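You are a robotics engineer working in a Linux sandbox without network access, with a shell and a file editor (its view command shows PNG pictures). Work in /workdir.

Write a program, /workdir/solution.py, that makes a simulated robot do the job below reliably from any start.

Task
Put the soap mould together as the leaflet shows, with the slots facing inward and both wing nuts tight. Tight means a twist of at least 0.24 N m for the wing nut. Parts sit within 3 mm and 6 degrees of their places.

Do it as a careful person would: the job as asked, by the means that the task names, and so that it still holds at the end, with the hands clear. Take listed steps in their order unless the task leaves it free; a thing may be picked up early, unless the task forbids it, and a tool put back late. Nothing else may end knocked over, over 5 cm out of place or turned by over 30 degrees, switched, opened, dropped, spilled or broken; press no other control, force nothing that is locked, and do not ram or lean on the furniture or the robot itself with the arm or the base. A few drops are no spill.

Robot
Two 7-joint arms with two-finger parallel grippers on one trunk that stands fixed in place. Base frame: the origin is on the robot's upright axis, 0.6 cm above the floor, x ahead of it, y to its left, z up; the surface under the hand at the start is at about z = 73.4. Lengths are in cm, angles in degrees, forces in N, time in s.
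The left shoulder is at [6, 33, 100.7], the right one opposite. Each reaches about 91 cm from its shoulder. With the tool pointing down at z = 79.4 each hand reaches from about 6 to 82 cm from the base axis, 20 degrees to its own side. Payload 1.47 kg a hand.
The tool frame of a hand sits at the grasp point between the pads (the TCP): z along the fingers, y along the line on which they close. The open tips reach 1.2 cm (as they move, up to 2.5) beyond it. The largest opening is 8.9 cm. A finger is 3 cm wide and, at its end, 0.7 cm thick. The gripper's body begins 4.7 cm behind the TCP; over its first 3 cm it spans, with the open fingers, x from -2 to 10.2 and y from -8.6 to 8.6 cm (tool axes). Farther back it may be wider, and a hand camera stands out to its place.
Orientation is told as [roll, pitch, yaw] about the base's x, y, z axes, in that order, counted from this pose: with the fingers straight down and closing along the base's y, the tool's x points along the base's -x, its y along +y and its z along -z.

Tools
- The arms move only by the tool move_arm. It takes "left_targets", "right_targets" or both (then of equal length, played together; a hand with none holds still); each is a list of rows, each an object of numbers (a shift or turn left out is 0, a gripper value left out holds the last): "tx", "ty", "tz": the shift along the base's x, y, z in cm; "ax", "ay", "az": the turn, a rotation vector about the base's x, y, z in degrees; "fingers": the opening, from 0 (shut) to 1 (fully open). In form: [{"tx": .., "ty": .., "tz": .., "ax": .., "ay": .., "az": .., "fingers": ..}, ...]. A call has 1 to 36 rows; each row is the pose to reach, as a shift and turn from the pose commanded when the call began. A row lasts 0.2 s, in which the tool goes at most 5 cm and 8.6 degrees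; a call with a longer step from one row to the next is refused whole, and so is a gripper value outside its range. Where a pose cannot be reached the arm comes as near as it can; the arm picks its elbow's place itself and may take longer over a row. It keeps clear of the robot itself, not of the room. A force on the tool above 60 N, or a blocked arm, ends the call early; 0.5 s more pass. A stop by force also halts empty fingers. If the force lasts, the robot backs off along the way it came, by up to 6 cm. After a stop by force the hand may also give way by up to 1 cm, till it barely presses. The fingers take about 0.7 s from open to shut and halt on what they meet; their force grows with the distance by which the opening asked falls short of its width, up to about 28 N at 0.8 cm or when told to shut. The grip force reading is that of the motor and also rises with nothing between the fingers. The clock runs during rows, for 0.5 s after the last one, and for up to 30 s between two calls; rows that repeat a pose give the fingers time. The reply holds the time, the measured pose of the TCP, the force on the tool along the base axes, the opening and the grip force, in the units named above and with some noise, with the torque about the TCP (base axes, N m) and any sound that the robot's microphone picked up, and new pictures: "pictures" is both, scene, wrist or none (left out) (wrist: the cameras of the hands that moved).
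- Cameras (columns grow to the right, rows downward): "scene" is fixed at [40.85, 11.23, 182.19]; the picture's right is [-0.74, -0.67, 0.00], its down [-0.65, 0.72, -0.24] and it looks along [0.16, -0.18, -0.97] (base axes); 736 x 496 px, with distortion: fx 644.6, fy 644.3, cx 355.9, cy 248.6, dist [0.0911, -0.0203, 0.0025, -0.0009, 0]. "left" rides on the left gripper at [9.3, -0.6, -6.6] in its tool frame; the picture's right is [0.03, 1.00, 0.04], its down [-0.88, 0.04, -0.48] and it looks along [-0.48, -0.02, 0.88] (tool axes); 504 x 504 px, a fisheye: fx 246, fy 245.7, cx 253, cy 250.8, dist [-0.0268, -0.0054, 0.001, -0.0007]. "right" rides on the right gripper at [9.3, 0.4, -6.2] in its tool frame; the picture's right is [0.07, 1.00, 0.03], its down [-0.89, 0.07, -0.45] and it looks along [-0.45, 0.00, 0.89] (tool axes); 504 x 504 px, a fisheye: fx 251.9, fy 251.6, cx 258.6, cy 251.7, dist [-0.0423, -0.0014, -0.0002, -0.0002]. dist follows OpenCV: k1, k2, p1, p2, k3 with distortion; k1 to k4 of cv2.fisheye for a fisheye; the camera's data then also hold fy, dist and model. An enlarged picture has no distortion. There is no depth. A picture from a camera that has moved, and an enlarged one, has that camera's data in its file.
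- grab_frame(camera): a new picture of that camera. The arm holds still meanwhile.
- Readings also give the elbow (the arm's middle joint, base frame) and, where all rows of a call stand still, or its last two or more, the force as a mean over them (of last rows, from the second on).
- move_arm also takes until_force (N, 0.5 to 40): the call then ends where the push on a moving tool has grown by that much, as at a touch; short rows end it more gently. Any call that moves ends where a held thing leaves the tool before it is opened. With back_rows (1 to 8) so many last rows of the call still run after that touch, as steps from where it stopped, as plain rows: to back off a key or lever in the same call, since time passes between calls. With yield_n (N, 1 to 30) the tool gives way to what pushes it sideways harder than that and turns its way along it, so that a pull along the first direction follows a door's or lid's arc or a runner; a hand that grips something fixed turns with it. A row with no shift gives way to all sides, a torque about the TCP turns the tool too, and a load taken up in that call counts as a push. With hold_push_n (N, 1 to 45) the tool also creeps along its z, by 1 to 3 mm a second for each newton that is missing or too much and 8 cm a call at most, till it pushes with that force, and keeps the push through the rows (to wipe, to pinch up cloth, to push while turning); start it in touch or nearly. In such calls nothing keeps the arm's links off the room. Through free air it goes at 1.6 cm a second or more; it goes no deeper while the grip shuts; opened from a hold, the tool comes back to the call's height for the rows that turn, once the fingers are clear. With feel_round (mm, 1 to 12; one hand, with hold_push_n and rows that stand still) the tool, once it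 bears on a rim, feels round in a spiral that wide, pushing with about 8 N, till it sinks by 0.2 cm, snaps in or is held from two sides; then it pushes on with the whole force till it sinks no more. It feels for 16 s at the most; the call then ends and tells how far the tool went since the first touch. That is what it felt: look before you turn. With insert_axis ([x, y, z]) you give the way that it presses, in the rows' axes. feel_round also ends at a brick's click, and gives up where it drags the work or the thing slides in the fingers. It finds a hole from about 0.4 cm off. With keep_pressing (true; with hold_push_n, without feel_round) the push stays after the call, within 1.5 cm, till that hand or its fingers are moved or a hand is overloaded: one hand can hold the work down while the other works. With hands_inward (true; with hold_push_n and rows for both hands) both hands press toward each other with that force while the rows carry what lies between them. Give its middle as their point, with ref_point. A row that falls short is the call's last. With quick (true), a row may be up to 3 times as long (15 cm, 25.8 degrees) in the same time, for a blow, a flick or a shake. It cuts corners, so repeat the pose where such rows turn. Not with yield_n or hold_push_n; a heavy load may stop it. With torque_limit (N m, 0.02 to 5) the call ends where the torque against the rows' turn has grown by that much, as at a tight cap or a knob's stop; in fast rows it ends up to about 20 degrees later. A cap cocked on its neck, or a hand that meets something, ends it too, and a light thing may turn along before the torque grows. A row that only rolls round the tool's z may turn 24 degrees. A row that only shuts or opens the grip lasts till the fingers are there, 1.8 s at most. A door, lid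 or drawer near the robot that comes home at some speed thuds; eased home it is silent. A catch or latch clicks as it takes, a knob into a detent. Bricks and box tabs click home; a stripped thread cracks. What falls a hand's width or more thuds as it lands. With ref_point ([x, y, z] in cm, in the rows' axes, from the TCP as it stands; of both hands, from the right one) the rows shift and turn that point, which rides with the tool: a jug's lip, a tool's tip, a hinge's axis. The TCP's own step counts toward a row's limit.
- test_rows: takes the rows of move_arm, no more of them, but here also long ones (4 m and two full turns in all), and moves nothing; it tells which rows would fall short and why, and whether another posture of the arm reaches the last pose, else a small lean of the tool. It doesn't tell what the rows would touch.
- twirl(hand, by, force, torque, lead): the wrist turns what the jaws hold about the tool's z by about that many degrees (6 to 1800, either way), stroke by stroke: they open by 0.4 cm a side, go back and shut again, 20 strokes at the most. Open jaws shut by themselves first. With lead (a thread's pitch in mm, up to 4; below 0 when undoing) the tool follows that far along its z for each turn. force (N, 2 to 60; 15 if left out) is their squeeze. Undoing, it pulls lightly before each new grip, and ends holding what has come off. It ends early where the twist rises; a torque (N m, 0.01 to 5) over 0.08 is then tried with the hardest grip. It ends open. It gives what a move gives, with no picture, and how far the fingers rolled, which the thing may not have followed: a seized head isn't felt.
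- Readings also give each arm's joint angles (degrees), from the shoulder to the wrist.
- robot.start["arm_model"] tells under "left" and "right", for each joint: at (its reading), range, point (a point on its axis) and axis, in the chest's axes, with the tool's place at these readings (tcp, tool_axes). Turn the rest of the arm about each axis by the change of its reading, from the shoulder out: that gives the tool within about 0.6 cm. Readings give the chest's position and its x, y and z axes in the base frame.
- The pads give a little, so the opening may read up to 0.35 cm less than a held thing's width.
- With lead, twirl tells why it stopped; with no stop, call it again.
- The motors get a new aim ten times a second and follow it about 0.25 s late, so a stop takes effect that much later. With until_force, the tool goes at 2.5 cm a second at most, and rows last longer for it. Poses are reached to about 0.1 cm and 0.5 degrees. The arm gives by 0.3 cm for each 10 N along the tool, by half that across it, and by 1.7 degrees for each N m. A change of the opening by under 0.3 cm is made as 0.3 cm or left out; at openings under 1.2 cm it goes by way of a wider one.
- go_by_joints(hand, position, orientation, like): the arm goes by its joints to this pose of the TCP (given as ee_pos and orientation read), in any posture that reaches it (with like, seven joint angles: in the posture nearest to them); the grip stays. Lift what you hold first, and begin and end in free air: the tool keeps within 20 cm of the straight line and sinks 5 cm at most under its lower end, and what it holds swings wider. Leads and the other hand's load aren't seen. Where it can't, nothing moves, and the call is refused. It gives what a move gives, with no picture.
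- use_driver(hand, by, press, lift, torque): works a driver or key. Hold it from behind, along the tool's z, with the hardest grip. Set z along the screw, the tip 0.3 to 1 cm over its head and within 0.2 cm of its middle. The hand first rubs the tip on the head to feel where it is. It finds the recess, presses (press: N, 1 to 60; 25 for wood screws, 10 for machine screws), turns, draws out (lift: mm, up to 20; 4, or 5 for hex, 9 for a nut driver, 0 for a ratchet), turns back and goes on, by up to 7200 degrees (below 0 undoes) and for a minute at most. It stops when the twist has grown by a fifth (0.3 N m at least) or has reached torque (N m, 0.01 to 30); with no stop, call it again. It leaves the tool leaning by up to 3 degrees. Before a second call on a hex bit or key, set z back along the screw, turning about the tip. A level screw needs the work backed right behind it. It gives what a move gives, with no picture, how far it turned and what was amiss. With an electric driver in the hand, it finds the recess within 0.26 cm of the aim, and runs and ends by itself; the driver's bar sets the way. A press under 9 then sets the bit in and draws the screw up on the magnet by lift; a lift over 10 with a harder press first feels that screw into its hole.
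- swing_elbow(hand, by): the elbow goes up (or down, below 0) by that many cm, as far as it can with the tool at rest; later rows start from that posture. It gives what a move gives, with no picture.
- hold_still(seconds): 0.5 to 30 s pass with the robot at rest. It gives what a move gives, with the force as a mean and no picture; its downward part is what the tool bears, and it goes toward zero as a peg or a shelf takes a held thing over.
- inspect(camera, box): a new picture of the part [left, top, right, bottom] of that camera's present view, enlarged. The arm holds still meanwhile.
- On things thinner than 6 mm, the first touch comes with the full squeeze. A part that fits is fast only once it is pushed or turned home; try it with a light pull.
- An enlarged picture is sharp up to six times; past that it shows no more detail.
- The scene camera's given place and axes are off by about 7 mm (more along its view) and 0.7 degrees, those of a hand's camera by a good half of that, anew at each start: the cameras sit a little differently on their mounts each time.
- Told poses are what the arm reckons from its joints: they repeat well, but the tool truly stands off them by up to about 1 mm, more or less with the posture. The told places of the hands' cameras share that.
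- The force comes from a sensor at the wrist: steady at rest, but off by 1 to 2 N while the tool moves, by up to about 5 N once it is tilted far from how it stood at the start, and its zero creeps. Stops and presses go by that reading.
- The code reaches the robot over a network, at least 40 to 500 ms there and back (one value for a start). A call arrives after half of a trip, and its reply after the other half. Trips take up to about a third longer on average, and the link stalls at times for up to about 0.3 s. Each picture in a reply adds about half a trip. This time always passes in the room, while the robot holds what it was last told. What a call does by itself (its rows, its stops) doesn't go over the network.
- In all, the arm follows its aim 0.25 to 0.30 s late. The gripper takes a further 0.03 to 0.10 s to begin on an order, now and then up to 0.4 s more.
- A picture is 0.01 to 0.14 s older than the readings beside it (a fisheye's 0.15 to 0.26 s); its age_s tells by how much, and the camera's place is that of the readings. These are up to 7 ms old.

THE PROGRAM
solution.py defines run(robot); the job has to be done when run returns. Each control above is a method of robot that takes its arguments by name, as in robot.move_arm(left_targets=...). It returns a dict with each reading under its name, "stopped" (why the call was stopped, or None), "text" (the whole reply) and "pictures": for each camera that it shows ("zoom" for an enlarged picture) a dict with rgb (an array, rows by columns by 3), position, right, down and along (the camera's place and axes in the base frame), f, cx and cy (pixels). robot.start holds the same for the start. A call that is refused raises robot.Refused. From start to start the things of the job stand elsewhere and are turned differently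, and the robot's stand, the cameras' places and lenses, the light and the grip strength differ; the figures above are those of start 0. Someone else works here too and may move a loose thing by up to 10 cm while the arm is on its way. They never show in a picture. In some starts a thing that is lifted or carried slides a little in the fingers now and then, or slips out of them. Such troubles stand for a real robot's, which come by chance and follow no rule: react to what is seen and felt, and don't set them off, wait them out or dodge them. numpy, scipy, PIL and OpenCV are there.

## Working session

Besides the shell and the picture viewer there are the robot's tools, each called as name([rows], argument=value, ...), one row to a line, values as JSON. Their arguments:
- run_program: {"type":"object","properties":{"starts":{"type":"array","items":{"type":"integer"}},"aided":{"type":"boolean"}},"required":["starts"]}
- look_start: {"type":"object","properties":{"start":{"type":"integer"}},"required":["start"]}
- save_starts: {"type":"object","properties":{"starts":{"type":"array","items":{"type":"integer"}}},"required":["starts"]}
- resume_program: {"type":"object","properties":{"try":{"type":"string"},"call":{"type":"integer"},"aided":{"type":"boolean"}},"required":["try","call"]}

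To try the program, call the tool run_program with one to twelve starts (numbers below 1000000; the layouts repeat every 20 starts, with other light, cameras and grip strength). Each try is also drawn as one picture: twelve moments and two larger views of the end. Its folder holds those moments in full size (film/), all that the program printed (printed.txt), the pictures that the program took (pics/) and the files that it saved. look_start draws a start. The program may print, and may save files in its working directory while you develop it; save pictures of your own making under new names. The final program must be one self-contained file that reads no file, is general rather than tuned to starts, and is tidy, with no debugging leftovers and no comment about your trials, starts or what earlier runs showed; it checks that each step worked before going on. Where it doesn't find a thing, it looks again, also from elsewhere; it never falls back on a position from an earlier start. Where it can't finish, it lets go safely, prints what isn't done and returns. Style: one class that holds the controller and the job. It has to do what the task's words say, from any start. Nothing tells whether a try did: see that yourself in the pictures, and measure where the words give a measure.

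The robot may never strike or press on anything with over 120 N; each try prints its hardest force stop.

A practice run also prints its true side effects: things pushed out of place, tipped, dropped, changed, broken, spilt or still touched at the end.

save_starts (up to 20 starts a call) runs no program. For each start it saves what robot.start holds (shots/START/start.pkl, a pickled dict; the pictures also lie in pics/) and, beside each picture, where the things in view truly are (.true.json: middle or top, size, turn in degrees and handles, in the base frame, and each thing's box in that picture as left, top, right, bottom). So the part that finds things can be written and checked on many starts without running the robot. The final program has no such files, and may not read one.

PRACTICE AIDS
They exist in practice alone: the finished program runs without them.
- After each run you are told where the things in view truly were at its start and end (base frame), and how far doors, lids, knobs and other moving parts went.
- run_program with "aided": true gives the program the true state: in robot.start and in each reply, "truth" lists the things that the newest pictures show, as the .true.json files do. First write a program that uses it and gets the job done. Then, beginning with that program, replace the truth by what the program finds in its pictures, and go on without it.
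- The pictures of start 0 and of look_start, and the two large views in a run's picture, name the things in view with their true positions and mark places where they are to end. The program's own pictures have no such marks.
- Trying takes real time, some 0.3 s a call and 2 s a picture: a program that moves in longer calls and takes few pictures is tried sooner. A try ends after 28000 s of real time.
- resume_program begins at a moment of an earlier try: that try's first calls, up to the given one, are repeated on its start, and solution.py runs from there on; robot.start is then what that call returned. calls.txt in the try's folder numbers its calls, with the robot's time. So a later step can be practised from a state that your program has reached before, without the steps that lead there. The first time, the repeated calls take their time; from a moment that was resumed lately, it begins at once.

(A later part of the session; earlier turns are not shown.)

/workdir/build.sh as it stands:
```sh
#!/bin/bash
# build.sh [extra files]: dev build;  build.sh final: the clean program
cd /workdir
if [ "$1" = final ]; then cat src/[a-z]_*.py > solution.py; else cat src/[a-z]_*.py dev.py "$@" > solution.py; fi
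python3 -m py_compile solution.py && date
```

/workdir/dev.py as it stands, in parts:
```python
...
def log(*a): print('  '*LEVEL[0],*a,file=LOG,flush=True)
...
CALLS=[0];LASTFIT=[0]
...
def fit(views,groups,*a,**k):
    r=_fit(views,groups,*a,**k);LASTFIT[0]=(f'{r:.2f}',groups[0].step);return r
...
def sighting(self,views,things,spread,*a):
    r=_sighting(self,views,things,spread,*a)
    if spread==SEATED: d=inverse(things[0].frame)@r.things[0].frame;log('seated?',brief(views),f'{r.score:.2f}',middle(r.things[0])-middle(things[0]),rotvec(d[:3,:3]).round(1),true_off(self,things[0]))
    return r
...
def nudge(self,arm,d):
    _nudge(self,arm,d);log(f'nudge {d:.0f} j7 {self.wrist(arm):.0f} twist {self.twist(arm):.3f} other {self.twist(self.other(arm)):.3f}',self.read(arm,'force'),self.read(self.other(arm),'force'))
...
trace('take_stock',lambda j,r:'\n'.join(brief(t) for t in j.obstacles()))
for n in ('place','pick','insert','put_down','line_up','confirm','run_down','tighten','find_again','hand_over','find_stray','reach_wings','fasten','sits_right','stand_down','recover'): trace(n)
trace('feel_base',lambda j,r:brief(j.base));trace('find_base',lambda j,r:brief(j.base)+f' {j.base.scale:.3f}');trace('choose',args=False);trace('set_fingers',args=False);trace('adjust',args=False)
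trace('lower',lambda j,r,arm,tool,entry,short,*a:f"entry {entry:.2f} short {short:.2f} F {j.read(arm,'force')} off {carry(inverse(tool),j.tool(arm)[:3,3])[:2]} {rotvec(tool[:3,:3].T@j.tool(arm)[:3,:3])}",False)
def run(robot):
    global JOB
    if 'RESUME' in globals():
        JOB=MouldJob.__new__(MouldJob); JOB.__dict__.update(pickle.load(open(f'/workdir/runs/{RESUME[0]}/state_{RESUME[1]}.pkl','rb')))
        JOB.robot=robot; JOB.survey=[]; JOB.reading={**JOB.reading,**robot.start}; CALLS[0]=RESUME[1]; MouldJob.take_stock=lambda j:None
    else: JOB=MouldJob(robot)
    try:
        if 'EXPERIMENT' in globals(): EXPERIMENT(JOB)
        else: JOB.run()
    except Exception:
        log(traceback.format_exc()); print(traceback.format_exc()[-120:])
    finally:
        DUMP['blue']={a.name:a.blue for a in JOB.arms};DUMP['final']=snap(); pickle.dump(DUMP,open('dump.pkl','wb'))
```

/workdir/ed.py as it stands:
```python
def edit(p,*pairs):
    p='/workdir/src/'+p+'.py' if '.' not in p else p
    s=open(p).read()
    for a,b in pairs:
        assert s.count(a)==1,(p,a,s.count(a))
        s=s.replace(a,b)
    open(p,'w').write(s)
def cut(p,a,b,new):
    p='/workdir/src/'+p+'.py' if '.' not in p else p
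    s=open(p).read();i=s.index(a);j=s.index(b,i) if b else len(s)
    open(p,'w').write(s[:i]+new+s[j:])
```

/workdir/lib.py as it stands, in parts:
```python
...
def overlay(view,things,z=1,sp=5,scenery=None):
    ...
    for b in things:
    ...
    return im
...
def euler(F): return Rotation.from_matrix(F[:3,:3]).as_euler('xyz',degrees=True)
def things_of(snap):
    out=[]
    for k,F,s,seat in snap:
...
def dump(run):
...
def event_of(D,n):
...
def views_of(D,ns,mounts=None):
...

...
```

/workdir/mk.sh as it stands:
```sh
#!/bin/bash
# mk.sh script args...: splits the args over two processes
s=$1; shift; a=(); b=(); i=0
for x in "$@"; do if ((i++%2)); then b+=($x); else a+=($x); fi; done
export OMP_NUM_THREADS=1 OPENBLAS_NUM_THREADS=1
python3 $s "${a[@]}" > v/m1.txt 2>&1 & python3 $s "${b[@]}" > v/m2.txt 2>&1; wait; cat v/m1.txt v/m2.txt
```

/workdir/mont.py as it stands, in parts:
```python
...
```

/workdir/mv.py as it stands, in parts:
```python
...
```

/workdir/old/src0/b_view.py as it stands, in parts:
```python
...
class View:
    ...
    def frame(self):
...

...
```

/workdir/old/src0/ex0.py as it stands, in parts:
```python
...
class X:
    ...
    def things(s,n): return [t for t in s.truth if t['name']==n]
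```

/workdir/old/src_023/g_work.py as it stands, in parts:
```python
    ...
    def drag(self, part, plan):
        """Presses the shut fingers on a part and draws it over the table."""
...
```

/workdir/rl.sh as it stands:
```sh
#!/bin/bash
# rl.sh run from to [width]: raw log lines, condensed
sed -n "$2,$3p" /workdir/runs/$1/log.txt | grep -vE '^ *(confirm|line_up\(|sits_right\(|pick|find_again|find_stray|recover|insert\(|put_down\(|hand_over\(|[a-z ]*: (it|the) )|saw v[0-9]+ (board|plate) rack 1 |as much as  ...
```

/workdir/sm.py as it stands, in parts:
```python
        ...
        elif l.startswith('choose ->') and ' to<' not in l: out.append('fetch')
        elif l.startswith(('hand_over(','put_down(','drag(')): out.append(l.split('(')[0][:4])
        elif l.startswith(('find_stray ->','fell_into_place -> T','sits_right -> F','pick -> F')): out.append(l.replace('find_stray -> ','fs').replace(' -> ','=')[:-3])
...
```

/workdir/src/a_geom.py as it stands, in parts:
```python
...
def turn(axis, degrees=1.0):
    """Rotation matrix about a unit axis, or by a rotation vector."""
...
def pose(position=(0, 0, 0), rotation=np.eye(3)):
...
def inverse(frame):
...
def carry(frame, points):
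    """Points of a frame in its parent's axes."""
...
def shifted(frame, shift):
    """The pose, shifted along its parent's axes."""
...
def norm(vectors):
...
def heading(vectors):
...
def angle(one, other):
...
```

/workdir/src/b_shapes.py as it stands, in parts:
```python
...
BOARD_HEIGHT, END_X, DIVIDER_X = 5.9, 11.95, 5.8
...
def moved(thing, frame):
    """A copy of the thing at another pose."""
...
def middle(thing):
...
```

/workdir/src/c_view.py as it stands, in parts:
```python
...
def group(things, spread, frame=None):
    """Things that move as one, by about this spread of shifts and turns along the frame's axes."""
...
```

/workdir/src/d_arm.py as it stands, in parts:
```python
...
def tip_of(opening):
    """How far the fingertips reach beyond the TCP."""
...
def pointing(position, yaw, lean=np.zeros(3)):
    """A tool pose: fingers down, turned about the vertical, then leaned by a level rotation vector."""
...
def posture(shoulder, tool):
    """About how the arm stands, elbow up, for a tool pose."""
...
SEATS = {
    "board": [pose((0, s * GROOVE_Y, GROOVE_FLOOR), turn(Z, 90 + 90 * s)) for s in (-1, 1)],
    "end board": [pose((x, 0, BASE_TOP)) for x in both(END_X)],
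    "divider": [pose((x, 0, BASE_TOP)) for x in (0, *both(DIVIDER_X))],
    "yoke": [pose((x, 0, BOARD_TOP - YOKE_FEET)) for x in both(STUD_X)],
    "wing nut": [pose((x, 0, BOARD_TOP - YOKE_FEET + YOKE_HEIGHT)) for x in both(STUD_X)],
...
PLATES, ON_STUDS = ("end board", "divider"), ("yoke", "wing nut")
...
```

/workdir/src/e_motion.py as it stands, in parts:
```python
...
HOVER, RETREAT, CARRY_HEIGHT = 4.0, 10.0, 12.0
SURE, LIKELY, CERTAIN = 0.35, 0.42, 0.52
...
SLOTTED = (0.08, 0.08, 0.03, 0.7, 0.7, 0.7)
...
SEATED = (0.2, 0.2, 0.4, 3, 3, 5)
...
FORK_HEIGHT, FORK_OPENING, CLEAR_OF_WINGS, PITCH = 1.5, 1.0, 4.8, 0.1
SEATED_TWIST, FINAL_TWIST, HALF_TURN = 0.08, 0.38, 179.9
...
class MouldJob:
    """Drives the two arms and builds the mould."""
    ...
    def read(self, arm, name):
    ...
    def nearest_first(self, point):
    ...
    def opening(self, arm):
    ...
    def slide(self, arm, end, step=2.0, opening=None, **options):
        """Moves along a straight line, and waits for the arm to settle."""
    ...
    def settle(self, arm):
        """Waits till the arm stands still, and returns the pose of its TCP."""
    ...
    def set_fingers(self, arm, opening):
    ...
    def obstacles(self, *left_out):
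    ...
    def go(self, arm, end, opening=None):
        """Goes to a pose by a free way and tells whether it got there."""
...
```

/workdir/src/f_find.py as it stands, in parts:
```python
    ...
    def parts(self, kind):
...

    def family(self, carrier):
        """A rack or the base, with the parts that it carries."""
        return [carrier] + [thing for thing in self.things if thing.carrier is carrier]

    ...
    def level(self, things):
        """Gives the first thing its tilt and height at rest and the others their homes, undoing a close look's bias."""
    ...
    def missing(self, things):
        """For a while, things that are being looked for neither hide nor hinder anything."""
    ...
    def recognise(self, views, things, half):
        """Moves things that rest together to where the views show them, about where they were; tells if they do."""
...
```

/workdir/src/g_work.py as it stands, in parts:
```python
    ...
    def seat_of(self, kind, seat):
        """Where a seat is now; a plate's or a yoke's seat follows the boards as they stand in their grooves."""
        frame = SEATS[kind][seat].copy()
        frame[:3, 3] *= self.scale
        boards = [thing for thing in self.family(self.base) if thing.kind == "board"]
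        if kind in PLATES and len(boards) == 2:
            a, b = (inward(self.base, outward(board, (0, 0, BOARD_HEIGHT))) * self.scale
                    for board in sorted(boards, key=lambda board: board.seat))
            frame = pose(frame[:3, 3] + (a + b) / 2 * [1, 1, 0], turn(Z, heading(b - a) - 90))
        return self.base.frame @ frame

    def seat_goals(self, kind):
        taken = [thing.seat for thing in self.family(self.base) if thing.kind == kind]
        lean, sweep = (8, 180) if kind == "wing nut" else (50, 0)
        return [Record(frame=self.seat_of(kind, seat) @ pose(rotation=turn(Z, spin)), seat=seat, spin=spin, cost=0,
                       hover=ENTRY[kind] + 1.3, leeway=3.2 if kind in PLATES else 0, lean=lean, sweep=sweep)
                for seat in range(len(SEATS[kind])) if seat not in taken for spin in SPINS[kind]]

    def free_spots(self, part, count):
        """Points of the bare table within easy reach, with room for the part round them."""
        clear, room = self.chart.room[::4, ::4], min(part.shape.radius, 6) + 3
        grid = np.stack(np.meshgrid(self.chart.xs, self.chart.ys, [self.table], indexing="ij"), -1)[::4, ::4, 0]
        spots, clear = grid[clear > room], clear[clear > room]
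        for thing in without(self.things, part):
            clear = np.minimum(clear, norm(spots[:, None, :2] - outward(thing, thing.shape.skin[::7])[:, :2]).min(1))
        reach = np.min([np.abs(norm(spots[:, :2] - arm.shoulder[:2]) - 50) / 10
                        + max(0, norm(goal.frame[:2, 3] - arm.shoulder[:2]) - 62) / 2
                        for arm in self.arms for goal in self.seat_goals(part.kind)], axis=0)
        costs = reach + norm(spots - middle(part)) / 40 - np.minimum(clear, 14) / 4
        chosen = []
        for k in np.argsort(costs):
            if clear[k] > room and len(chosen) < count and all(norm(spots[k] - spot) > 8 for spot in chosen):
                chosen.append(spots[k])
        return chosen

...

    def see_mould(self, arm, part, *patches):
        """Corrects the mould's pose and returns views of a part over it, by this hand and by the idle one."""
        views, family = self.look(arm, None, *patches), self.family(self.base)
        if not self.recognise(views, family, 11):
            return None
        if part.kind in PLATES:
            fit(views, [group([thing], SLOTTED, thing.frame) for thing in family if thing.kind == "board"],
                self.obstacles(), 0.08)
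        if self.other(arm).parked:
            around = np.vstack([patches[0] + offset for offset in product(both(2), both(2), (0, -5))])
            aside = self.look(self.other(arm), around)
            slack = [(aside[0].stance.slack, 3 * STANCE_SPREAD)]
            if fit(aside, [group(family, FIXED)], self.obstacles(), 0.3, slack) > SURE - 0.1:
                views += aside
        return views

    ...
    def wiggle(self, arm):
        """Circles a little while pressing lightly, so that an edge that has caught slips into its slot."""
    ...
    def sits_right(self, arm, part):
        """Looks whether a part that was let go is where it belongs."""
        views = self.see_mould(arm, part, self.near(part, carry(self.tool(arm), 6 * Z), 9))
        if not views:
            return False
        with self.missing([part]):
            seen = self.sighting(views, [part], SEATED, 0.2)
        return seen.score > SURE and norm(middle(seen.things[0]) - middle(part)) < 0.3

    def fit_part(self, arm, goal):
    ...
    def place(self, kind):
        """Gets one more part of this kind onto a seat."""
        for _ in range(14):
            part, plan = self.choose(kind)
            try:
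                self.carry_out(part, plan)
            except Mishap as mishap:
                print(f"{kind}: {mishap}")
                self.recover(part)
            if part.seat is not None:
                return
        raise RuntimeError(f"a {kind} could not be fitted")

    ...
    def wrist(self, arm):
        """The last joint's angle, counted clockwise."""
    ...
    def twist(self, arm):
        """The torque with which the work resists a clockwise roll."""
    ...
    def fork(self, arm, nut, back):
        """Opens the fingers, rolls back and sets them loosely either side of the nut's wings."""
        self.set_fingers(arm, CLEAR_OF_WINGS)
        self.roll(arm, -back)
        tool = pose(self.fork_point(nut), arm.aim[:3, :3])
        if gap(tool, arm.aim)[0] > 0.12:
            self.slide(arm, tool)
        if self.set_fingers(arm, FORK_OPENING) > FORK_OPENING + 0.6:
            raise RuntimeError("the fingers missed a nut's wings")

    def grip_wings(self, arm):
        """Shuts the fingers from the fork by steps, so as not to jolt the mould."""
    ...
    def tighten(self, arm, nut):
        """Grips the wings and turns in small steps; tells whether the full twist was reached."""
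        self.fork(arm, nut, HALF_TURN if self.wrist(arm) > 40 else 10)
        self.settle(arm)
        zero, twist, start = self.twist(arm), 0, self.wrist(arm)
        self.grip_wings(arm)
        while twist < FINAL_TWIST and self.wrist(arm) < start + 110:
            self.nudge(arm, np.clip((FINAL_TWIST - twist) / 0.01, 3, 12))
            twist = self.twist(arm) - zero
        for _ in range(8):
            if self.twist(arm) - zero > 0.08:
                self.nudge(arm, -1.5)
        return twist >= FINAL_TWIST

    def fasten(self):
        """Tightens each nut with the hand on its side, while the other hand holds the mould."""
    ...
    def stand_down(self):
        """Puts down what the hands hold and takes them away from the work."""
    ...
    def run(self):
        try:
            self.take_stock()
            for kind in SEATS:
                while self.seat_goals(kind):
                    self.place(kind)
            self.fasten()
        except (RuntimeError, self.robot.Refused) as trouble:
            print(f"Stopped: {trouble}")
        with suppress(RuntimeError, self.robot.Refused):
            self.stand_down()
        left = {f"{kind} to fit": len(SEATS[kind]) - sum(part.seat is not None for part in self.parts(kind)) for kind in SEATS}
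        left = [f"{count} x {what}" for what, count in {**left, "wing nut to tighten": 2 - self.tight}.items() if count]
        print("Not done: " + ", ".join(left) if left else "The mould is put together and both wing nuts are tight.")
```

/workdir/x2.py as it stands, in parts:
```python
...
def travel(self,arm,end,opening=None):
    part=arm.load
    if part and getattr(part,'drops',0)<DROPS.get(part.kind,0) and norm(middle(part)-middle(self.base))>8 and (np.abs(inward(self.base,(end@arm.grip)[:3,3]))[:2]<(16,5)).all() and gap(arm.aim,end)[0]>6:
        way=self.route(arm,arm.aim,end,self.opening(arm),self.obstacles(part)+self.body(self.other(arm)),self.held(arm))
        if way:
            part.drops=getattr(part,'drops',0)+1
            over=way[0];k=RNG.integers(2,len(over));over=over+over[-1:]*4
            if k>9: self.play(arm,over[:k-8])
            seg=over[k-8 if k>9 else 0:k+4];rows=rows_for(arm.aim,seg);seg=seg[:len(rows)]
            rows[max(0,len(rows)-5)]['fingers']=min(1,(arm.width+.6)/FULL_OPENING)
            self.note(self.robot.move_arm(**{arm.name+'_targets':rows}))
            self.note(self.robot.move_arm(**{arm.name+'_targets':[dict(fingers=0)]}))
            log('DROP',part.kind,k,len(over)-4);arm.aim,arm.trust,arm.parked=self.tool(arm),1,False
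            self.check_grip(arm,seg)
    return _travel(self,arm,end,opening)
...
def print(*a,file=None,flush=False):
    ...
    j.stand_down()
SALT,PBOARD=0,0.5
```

View /workdir/v/a.png

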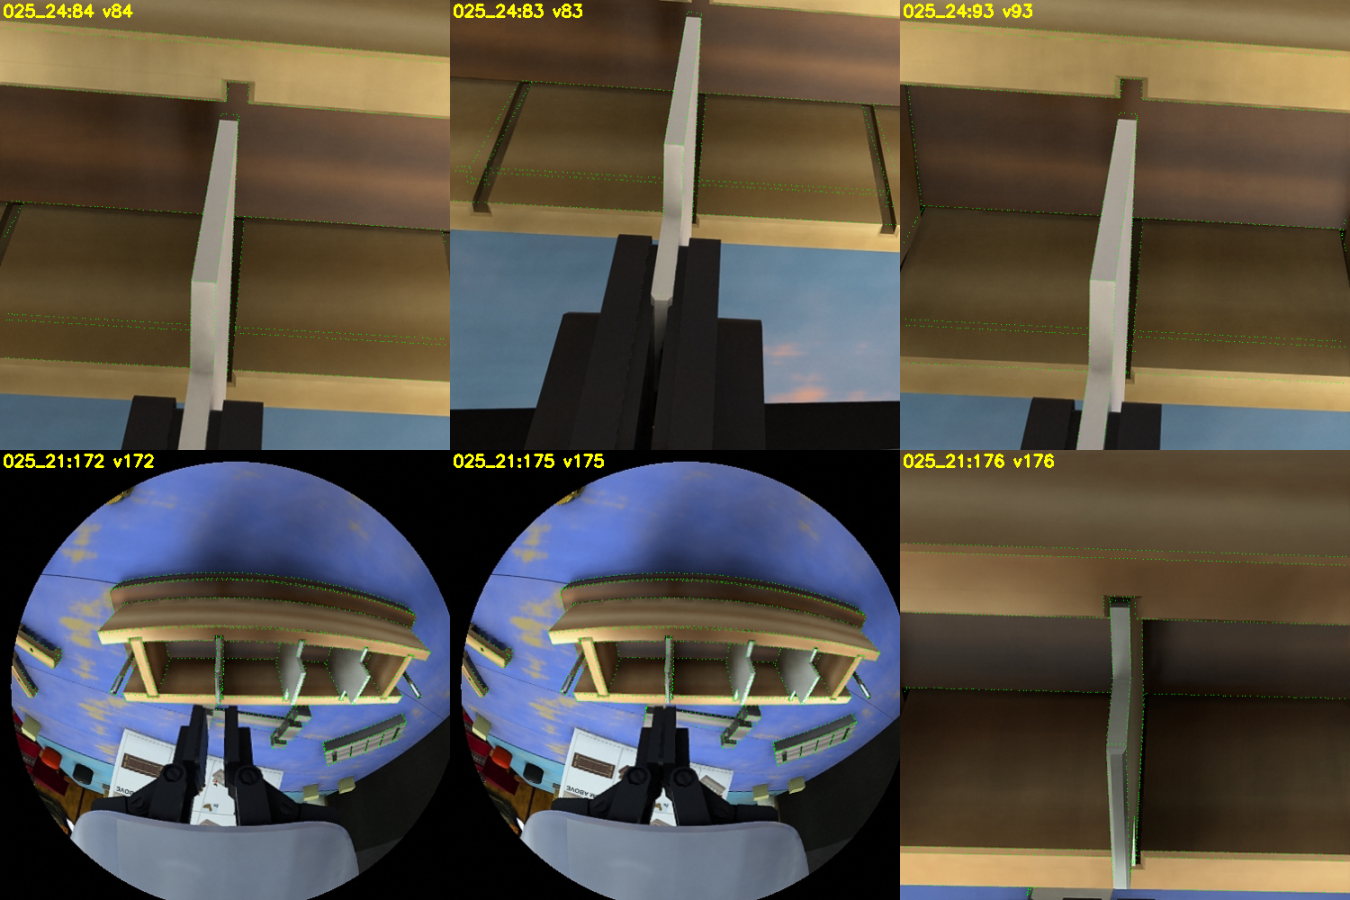

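```bash
cd /workdir && cat > t7.py <<'E'
exec(open('/workdir/lib.py').read())
D=dump('runs/025_start24');e=event_of(D,84)
for w in('before','after'):
    T=things_of(e[w]);b=T[0]
    for t in T:
        if t.seat is not None: F=inverse(b.frame)@t.frame;print(w,t.kind,F[:3,3].round(2),euler(F).round(1),round(t.scale,3))
V=views_of(D,[82,83,84,85])
cv2.imwrite('v/a.png',np.hstack([cv2.resize(overlay(v,T,1,3),(600,600)) for v in (V[0],V[3])]))
E
python3 t7.py; grep -B1 "sits_right -> F" runs/025_start21/log.txt | cut -c1-200; grep -A6 "sit right" runs/025_start21/log.txt | tail -4| cut -c1-150;  grep -h "seated?" runs/02[2-5]*/log.txt | sed -E 's/.*\] (0\.[0-9]+) \[ *(\S+) +(\S+) +([^] ]+) *\].*/\1 \2 \3 \4/' | awk '{d=sqrt($2*$2+$3*$3+$4*$4); if (d>0.2||$1<0.45) print $1,d}' | tr '\n' ';'
```

```text
before board [-0.   -3.29  1.38] [-0.  0.  0.] 0.984
before board [0.   3.29 1.38] [  0.   0. 180.] 0.984
before end board [-11.74   0.01   2.16] [ 0.  0. -0.] 0.984
before end board [11.67  0.    2.16] [ 0.   0.  -0.6] 0.984
after board [-0.   -3.29  1.38] [ 0. -0.  0.] 0.984
after board [0.01 3.26 1.35] [ -1.6   0.1 179.9] 0.984
after end board [-11.74   0.01   2.16] [ 0.  0. -0.] 0.984
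after end board [11.67  0.    2.16] [ 0.   0.  -0.6] 0.984
     seated? [v172 v173 v174] 0.40 [ 0.28  0.17 -0.  ] [-1.8  0.  -5.8] TRUE [ 0.13  0.1  -0.07]
   sits_right -> False 
--
     seated? [v175 v176 v177] 0.44 [ 0.27  0.18 -0.02] [-1.8 -0.1 -5.9] TRUE [ 0.14  0.11 -0.05]
   sits_right -> False 
0.40 0.327567;0.44 0.325115;
```

View /workdir/v/a.png

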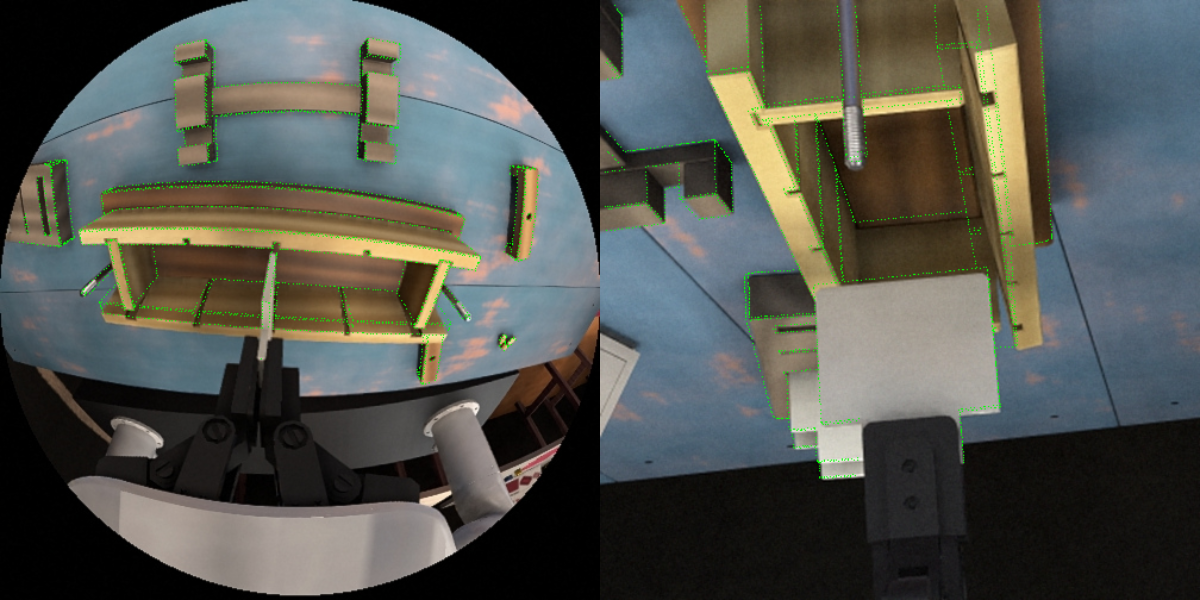

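```bash
cd /workdir && ./rl.sh 025_start24 80 128 150 | grep -v "^play\|^set_f\|rack\|^choose"; echo; ./rl.sh 025_start24 195 225 150 | grep -v "^play\|^set_f\|rack\|^choose"; python3 mv.py 3 0.9 025_24:59r 025_24:62r 025_24:68r 025_24:71r 025_24:109r 025_24:114r
```

```text
saw v52 base 3 .73/1 moved [-.1 .03 -.06] [. . -.] TRUE [. .07 .07]
seated? [v51 v52 v53] .70 [.01 -.01 -.01] [-.2 .1 -.] TRUE [.05 .01 .01]
sits_right -> True 
place(end board) t=380 call=173
saw v58 base 3 .61/1 moved [.01 -.04 -.06] [.4 -.1 -.3] TRUE [-.07 .08 .06]
saw v59 end board 1 .48/22 moved [-.02 -.13 -.08] [-2.7 . -.1] TRUE [.02 .03 -.07]
lower -> 1.81 entry 5.02 short 1.80 F [.1 -.1 .5] off [-.08 -.01] [-.02 -.1 -.01]
saw v61 base 4 .55/1 moved [.01 .1 -.09] [. -.1 .] TRUE [.02 .07 .1]
seated? [v60 v61 v62] .57 [-.01 .08 .] [1.1 -2.5 .3] TRUE [.03 -.06 .11]
sits_right -> True 
place(end board) t=451 call=206
saw v67 base 4 .63/1 moved [.06 -.03 -.13] [-. . .6] TRUE [-.01 .01 .14]
saw v68 end board 1 .55/2 moved [-.05 .09 .14] [.7 .4 .2] TRUE [. .04 -.15]
lower -> 1.75 entry 5.02 short 1.80 F [.6 -.5 .] off [.03 -.01] [-.21 .07 .19]
saw v70 base 5 .49/3 moved [-.02 -.05 -.03] [-.1 -.1 -.3] TRUE [-.05 .05 .03]
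seated? [v69 v70 v71] .65 [.05 .14 -.01] [1.2 -2.3 .2] TRUE [-.07 .04 .]
sits_right -> True 
place(divider) t=502 call=235

saw v105 base 8 .65/1 moved [-.02 .05 -.09] [.2 -. .1] TRUE [-.04 .09 .09]
seated? [v104 v105 v106] .63 [-. -.01 .1] [-.3 -.1 .2] TRUE [-.06 -. .1]
sits_right -> True 
place(yoke) t=727 call=343
saw v108 yoke 1 .71/1 moved [.01 .05 .09] [-.4 .1 .1] TRUE [-. -.02 -.05]
saw v111 base 8 .62/1 moved [.05 .01 -.05] [.2 -.1 -.2] TRUE [-.05 .06 .06]
saw v112 yoke 1 .48/22 moved [-.03 .16 -.15] [.5 .3 -.2] TRUE [.16 .04 .08]
lower -> 2.59 entry 2.36 short -.20 F [.2 -.2 .3] off [-.04 .01] [-.12 . .03]
saw v115 base 8 .62/1 moved [. -.01 -.03] [.1 -.2 .] TRUE [-.06 .08 .03]
saw v116 yoke 1 .50/22 moved [-.01 -.09 -.35] [-1.5 .2 -.1] TRUE [.15 -. .06]
lower -> -.0914 entry 2.36 short -.20 F [. .7 2.9] off [.04 -.] [.22 .07 -.32]
saw v118 base 9 .57/1 moved [.03 -.02 -.02] [.2 -.1 .2] TRUE [-. .06 .03]
seated? [v117 v118 v119] .50 [-.02 .04 -.1] [. -.6 .5] TRUE [.04 . .]
sits_right -> True 
place(yoke) t=785 call=380
```

View /workdir/v/a.png

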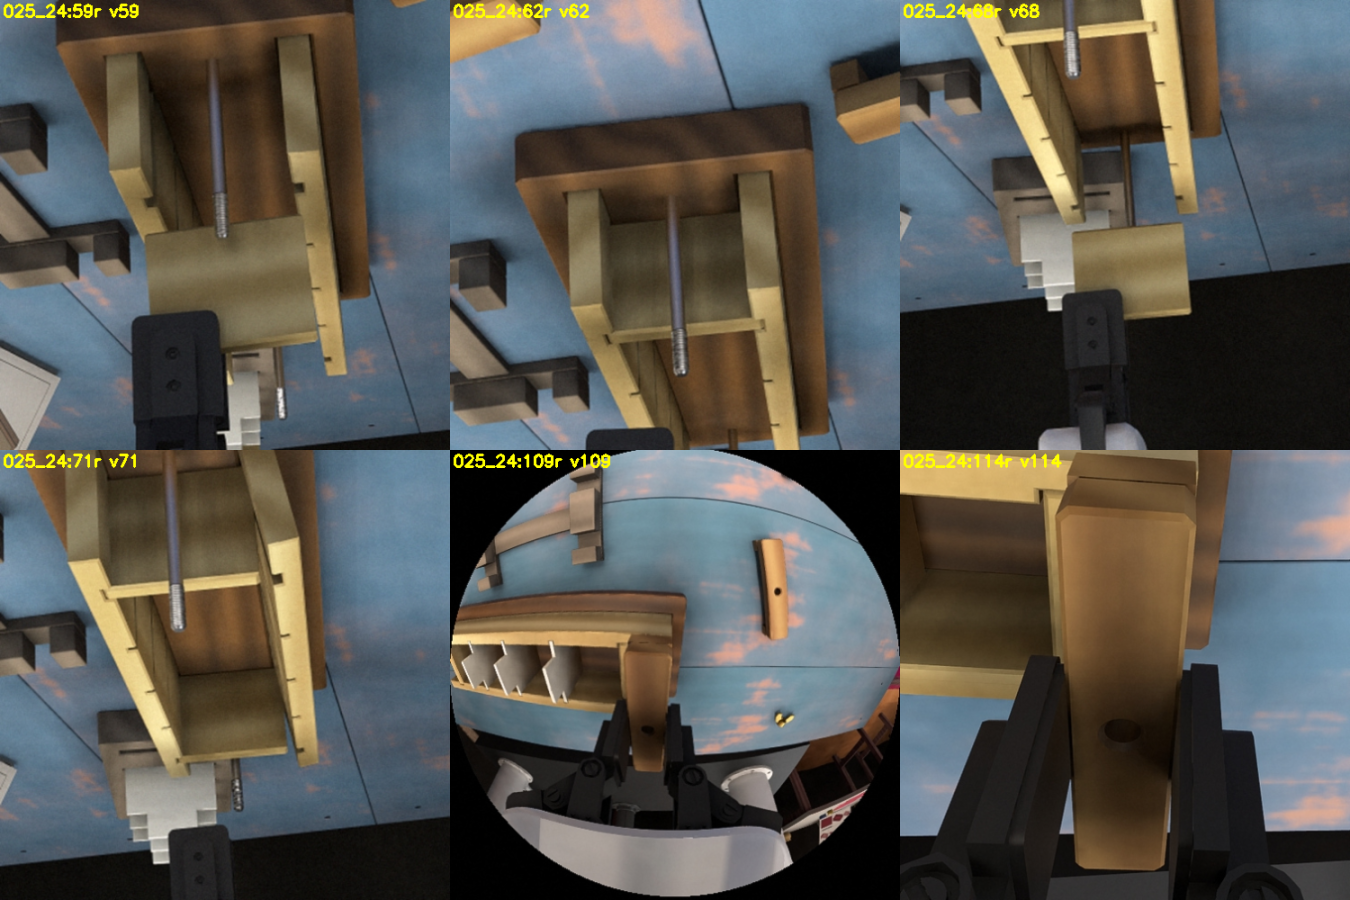

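```bash
cd /workdir && ls runs/025_start27/ | tr '\n' ' '; sed -n 538,546p runs/025_start27/calls.txt | cut -c1-200; cat > x3.py <<'E'
RESUME=('025_start27',STATE)
_n2=MouldJob.note
def note2(self,reply):
    r=_n2(self,reply)
    if CALLS[0]>494: log('R',CALLS[0],*[f"| j7 {self.wrist(a):.1f} o {self.opening(a):.2f} tw {self.twist(a):.2f}" for a in self.arms],reply.get('stopped') and 'STOP')
    return r
MouldJob.note=note2
def EXPERIMENT(j): j.fasten();j.stand_down()
E
grep "^ fasten(" runs/025_start27/log.txt
```

```text
calls.txt dump.pkl film film.png log.txt pics printed.txt solution.py state_112.pkl state_141.pkl state_172.pkl state_201.pkl state_230.pkl state_257.pkl state_283.pkl state_308.pkl state_338.pkl state_374.pkl state_419.pkl state_477.pkl state_609.pkl state_617.pkl 538 990.5 s move_arm
539 991.5 s move_arm
540 992.8 s move_arm
541 993.6 s move_arm
542 994.9 s move_arm
543 996.0 s hold_still
544 997.5 s move_arm
545 999.5 s move_arm
546 1000.5 s move_arm
 fasten() t=872 call=477 cpu=102
```

```bash
cd /workdir && sed -i 's/STATE/477/' x3.py && cat > /tmp/e.py <<'E'
exec(open('/workdir/ed.py').read())
edit('g_work',('''        reach = np.min([np.abs(norm(spots[:, :2] - arm.shoulder[:2]) - 50) / 10
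                        + max(0, norm(goal.frame[:2, 3] - arm.shoulder[:2]) - 62) / 2
''','''        reach = np.min([((norm(spots[:, :2] - arm.shoulder[:2]) - 50) / 10) ** 2
                        + (max(0, norm(goal.frame[:2, 3] - arm.shoulder[:2]) - 60) / 4) ** 2
'''),
('''        boards = [thing for thing in self.family(self.base) if thing.kind == "board"]
        if kind in PLATES''','''        boards = self.fitted("board")
        if kind in PLATES'''),
('''        taken = [thing.seat for thing in self.family(self.base) if thing.kind == kind]''','''        taken = [part.seat for part in self.fitted(kind)]'''),
('''        if not self.recognise(views, family, 11):
            return None
        if part.kind in PLATES:
            fit(views, [group([thing], SLOTTED, thing.frame) for thing in family if thing.kind == "board"],
                self.obstacles(), 0.08)
''','''        self.level(family)
        for board in self.fitted("board") if not self.fitted("yoke") else []:
            self.see_lean(views, board)
        if not self.recognise(views, family, 11):
            return None
        if part.kind in PLATES:
            fit(views, [group([board], SLOTTED, board.frame) for board in self.fitted("board")], self.obstacles(), 0.08)
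'''),
('''    def see_mould(''','''    def see_lean(self, views, board):
        """Notes whether a fitted board stands upright or, wedged by a plate, leans outward in its groove."""
        frames = [self.seat_of("board", board.seat) @ pose(rotation=turn(X, lean)) for lean in (0, 4, 7, 10)]
        with self.missing([board]):
            scores = [self.sighting(views, [moved(board, frame)], SLOTTED, 0.1, frame).score for frame in frames]
        scores[0] = max(SURE, scores[0] + 0.1)
        board.home = inverse(self.base.frame) @ frames[np.argmax(scores)]

    def right_board(self, board):
        """Pushes a leaning board back upright with the shut fingers."""
        seat = self.seat_of("board", board.seat)
        point = carry(seat, (0, -0.6 * self.scale - 0.7, BOARD_HEIGHT * self.scale - 1 + tip_of(0)))
        arm, away = self.nearest_first(point)[0], -seat[:3, 1]
        tool = min((pointing(point, heading(seat[:3, 0]) + half) for half in (0, 180)),
                   key=lambda tool: abs(posture(arm.shoulder, tool).roll))
        if self.go(arm, shifted(tool, 2.2 * away), 0):
            self.slide(arm, tool, 0.12, until_force=4)
            self.slide(arm, shifted(arm.aim, away + HOVER * Z), 0.5)
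        board.frame, board.home = seat, inverse(self.base.frame) @ seat

    def see_mould('''),
('''            seen = self.sighting(views, [part], SEATED, 0.2)
        return seen.score > SURE and norm(middle(seen.things[0]) - middle(part)) < 0.3
''','''            found = (self.sighting(views, [part], SEATED, doubt) for doubt in (0.2, 0.08))
            seen = max(found, key=lambda each: each.score)
        return seen.score > SURE and norm(middle(seen.things[0]) - middle(part)) < 0.3
'''),
('''        for _ in range(14):
            part, plan''','''        for _ in range(14):
            for board in self.fitted("board"):
                if angle(board.home[:3, 2], Z) > 2:
                    self.right_board(board)
            part, plan'''),
('''len(SEATS[kind]) - sum(part.seat is not None for part in self.parts(kind)) for kind in SEATS}''','''len(seats) - len(self.fitted(kind)) for kind, seats in SEATS.items()}'''))
edit('f_find',('''    def family(self, carrier):''','''    def fitted(self, kind):
        return [part for part in self.parts(kind) if part.seat is not None]

    def family(self, carrier):'''))
edit('/workdir/dev.py',("'stand_down','recover')","'stand_down','recover','right_board','wiggle')"))
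edit('/workdir/sm.py',("'drag(')","'right_board(','wiggle(')"))
E
python3 /tmp/e.py && ./build.sh x3.py; cat > t8.py <<'E'
# replays see_lean on all recorded looks at the mould
exec(open('/workdir/lib.py').read())
for run in sorted(sum([glob.glob(f'/workdir/runs/{a}*') for a in sys.argv[1:]],[])):
    D=dump(run);out=[];t0=time.time()
    for e in D['events']:
        if e['name'] not in('line_up','sits_right') or e['views'][0]==e['views'][1]: continue
        n0=e['views'][0];ns=[n for n in range(*e['views']) if D['views'][n]['sid']==D['views'][n0]['sid']]
        j=MouldJob.__new__(MouldJob);j.things=things_of(e['after']);j.screens=[];j.base=j.things[0];j.scale=j.base.scale
        j.base.frame=e['before'][0][1].copy();j.base.rest=pose(e['table']*Z);j.level([j.base])
        if j.fitted('yoke'): continue
        V=views_of(D,ns)
        for b in j.fitted('board'):
            j.see_lean(V,b);a=angle(b.home[:3,2],Z);out.append(f' v{n0}:{b.seat}:{a:.0f} ' if a>1 else '.')
    print(run[-11:],''.join(out),f'{time.time()-t0:.0f}s',flush=True)
E
./mk.sh t8.py 025_start2 025_start[35] 023_start1 024_start14
```

```text
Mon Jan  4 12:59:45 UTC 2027
023_start12 .......................... 7s
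023_start13 ............................ 7s
023_start14 ................ v83:0:4 ........... 7s
023_start18 .......................... 7s
023_start19 .......................... 7s
025_start21 .................................... 10s
025_start22 ............................ 7s
025_start24 ........... v69:1:7 . v82:1:7 . v86:1:7 . v91:1:7 . v95:1:10 . v100:1:7 ...... 7s
025_start25 .......................... 6s
025_start27 .......................... 7s
025_start29 .......................... 7s
024_start14 ............. v128:0:10  v128:1:10  v203:0:10  v203:1:10  v256:0:10  v256:1:7  v293:0:7  v293:1:10  v344:0:10 . v395:0:10  v395:1:10  v436:0:10  v436:1:7  v503:0:10  v503:1:10  8s
025_start33 .......................... 7s
025_start34 .......................... 7s
025_start35 .......................... 7s
025_start39 .......................... 7s
025_start53 .......................... 7s
025_start54 .......................... 7s
```

resume_program(try="025_start27", call=477, aided=true)

```text
start 27: the program ran to its end; ended at 1127 s after 140 calls; force stops 0; side effects: none; picture: runs/026_start27/film.png
truly, at the start (base frame, cm): mould base middle [40.7, -9.5, 78.8], turned -92.0 degrees; slotted board middle [55.3, 0.7, 77.7], turned -85.0 degrees; end board middle [43.2, 28.3, 77.0], turned 88.0 degrees; wooden yoke middle [46.3, -53.8, 75.2], turned 77.0 degrees; slotted board middle [60.7, 1.1, 77.7], turned -85.0 degrees; end board middle [42.7, 12.8, 77.0], turned 88.0 degrees; wooden yoke middle [62.1, -33.5, 75.2], turned 6.0 degrees; white divider middle [43.1, 24.4, 77.9], turned 88.0 degrees; white divider middle [42.9, 20.5, 77.9], turned 88.0 degrees; white divider middle [42.8, 16.7, 77.9], turned 88.0 degrees; wing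 nut middle [29.8, -33.2, 74.8], turned -163.0 degrees; wing nut middle [58.4, -49.2, 74.8], turned -7.0 degrees; board rack middle [58.0, 0.9, 75.2], turned -85.0 degrees; leaflet middle [77.1, -5.2, 87.7], turned -86.0 degrees; divider rack middle [42.9, 20.5, 75.2], turned -92.0 degrees
truly, at the end (base frame, cm): mould base middle [40.9, -9.6, 78.8], turned -93.0 degrees; slotted board middle [37.7, -9.5, 78.2], turned -93.0 degrees; end board middle [40.3, -21.2, 78.6], turned 86.0 degrees; wooden yoke middle [40.2, -23.1, 81.0], turned 87.0 degrees; slotted board middle [44.2, -9.8, 78.2], turned 87.0 degrees; end board middle [41.5, 1.9, 78.6], turned 87.0 degrees; wooden yoke middle [41.7, 3.9, 81.0], turned 87.0 degrees; white divider middle [41.2, -4.1, 79.5], turned 86.0 degrees; white divider middle [40.6, -15.3, 79.5], turned 86.0 degrees; white divider middle [40.9, -9.6, 79.5], turned 86.0 degrees; wing nut middle [41.6, 3.9, 83.2], turned 175.0 degrees; wing nut middle [40.2, -23.2, 83.2], turned -54.0 degrees; divider rack middle [42.9, 20.5, 75.2], turned -91.0 degrees
```

```bash
cd /workdir && grep -E "^ *R |tighten" runs/026_start27/log.txt | sed -E 's/ +/ /g; s/ None//; s/ (j7|o|tw) / /g; s/([ -])0\./\1./g' | awk '/^ R/{if(($2>495&&$2<504)||($2>534&&$2<562)||$2>592)print; next}{print substr($0,1,16)}'
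```

```text
 R 496 | -71.6 2.44 -.01 | 15.0 2.44 -.01
 R 497 | -71.6 2.44 .00 | 15.0 .71 -.01
 R 498 | -71.6 2.44 -.01 | 15.0 .43 -.01
 R 499 | -71.6 2.44 -.01 | 15.0 .32 -.02
 R 500 | -71.6 1.04 -.01 | 15.0 .32 -.02
 R 501 | 98.8 1.08 .01 | 15.0 .32 -.03
 R 502 | 98.7 4.84 -.01 | 15.0 .32 -.03
 R 503 | -79.1 4.84 -.01 | 15.0 .32 -.03
 R 535 | -80.3 .97 .01 | 15.0 .32 -.02
 R 536 | 96.5 1.04 .05 | 15.0 .32 -.02
 R 537 | 96.4 4.80 -.01 | 15.0 .32 -.02
 R 538 | -80.5 4.80 -.01 | 15.0 .32 -.02
 R 539 | -80.5 1.04 .02 | 15.0 .32 -.02
 R 540 | -68.4 .69 -.17 | 15.0 .32 -.03 STOP
 tighten(left, w
 R 541 | -68.2 4.84 -.01 | 15.0 .32 -.02
 R 542 | -78.2 4.84 -.01 | 15.0 .32 -.02
 R 543 | -78.0 1.08 -.12 | 15.0 .32 -.01
 R 544 | -78.0 1.08 -.11 | 15.0 .32 -.01
 R 545 | -78.1 .64 -.13 | 15.0 .32 -.02
 R 546 | -78.2 .32 .05 | 15.0 .32 -.02
 R 547 | -78.2 .32 .04 | 15.0 .32 -.02
 R 548 | -66.4 .32 .10 | 15.0 .32 -.01
 R 549 | -54.9 .32 .15 | 15.0 .32 -.02
 R 550 | -43.0 .32 .21 | 15.1 .32 -.03
 R 551 | -36.6 .32 .28 | 15.1 .32 -.03
 R 552 | -37.6 .32 -.05 | 15.0 .32 .00
 tighten -> True
 R 553 | -37.6 .60 -.01 | 15.0 .32 .00
 R 554 | -37.6 .41 -.01 | 15.0 .32 -.00
 R 555 | -37.6 .32 -.01 | 15.0 .32 -.01
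 R 556 | -37.6 .32 -.02 | 15.0 .99 -.01
 R 557 | -37.6 .32 -.01 | 97.8 1.04 .02
 R 558 | -37.6 .32 -.01 | 97.7 4.80 .00
 R 559 | -37.6 .32 -.02 | -77.0 4.84 .00
 R 560 | -37.6 .32 -.01 | -76.9 1.04 .00
 R 561 | -37.6 .32 -.01 | 94.7 1.08 .02
 R 593 | -37.6 .32 .01 | -80.2 4.76 .00
 R 594 | -37.6 .32 -.00 | -80.1 .97 .01
 R 595 | -37.6 .32 -.00 | 12.3 .97 -.00 STOP
 tighten(right, 
 R 596 | -37.6 .32 -.00 | 12.3 4.84 -.00
 R 597 | -37.6 .32 -.00 | 2.7 4.84 -.00
 R 598 | -37.6 .32 -.00 | 2.8 1.04 .01
 R 599 | -37.6 .32 -.00 | 2.8 1.04 -.00
 R 600 | -37.6 .32 -.00 | 2.8 .71 -.00
 R 601 | -37.6 .32 .01 | 2.8 .32 .04
 R 602 | -37.6 .32 -.00 | 2.7 .32 .05
 R 603 | -37.6 .32 -.00 | 14.4 .32 .09
 R 604 | -37.6 .32 -.00 | 25.8 .32 .11
 R 605 | -37.6 .32 -.00 | 37.2 .32 .18
 R 606 | -37.6 .32 -.00 | 48.8 .32 .22
 R 607 | -37.6 .32 -.02 | 60.4 .32 .32
 R 608 | -37.5 .32 -.05 | 66.2 .36 .42
 R 609 | -37.6 .32 -.01 | 65.6 .32 -.09
 tighten -> True
 R 610 | -37.6 2.00 -.00 | 65.6 .32 -.05
 R 611 | -35.3 2.00 -.00 | 65.6 .32 -.04
 R 612 | -35.3 2.00 -.00 | 65.6 2.00 -.00
 R 613 | -35.3 2.00 -.01 | 65.0 2.00 -.00
 R 614 | -63.5 8.88 -.03 | 65.0 2.00 -.00
 R 615 | -63.4 8.88 -.03 | 65.0 2.00 -.00
 R 616 | -63.4 8.88 -.04 | 52.9 8.88 -.00
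 R 617 | -63.4 8.88 -.04 | 46.0 8.88 .01
```

```bash
cd /workdir && cat > /tmp/e.py <<'E'
exec(open('/workdir/ed.py').read())
edit('g_work',('''        self.fork(arm, nut, HALF_TURN if self.wrist(arm) > 40 else 10)
        self.settle(arm)
        zero, twist, start = self.twist(arm), 0, self.wrist(arm)
        self.grip_wings(arm)
''','''        self.set_fingers(arm, CLEAR_OF_WINGS)
        self.settle(arm)
        zero = self.twist(arm)
        self.fork(arm, nut, HALF_TURN if self.wrist(arm) > 40 else 10)
        self.grip_wings(arm)
        twist, start = 0, self.wrist(arm)
'''),('self.nudge(arm, -1.5)','self.nudge(arm, -1)'))
edit('/workdir/dev.py',('def run(robot):','''_fasten=MouldJob.fasten
def fasten(self):
    _fasten(self)
    if 'RECHECK' in globals(): log('tighten check');self.nudge(self.left,3);self.nudge(self.left,-1);log('tighten check')
MouldJob.fasten=fasten;RECHECK=1
def run(robot):'''))
edit('/workdir/x2.py',('''over=way[0];k=RNG.integers(2,len(over));over=over+over[-1:]*4''','''over=way[0]+way[1][::2];u=RNG.random();k=RNG.integers(1,4) if u<.25 else len(over)-RNG.integers(0,6) if u<.55 else RNG.integers(2,len(over));k=max(1,k);over=over+over[-1:]*4'''),('SALT,PBOARD=0,0.5','SALT,PBOARD=1,0.4'))
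E
python3 /tmp/e.py && ./build.sh x2.py
```

```text
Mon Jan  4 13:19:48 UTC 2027
```

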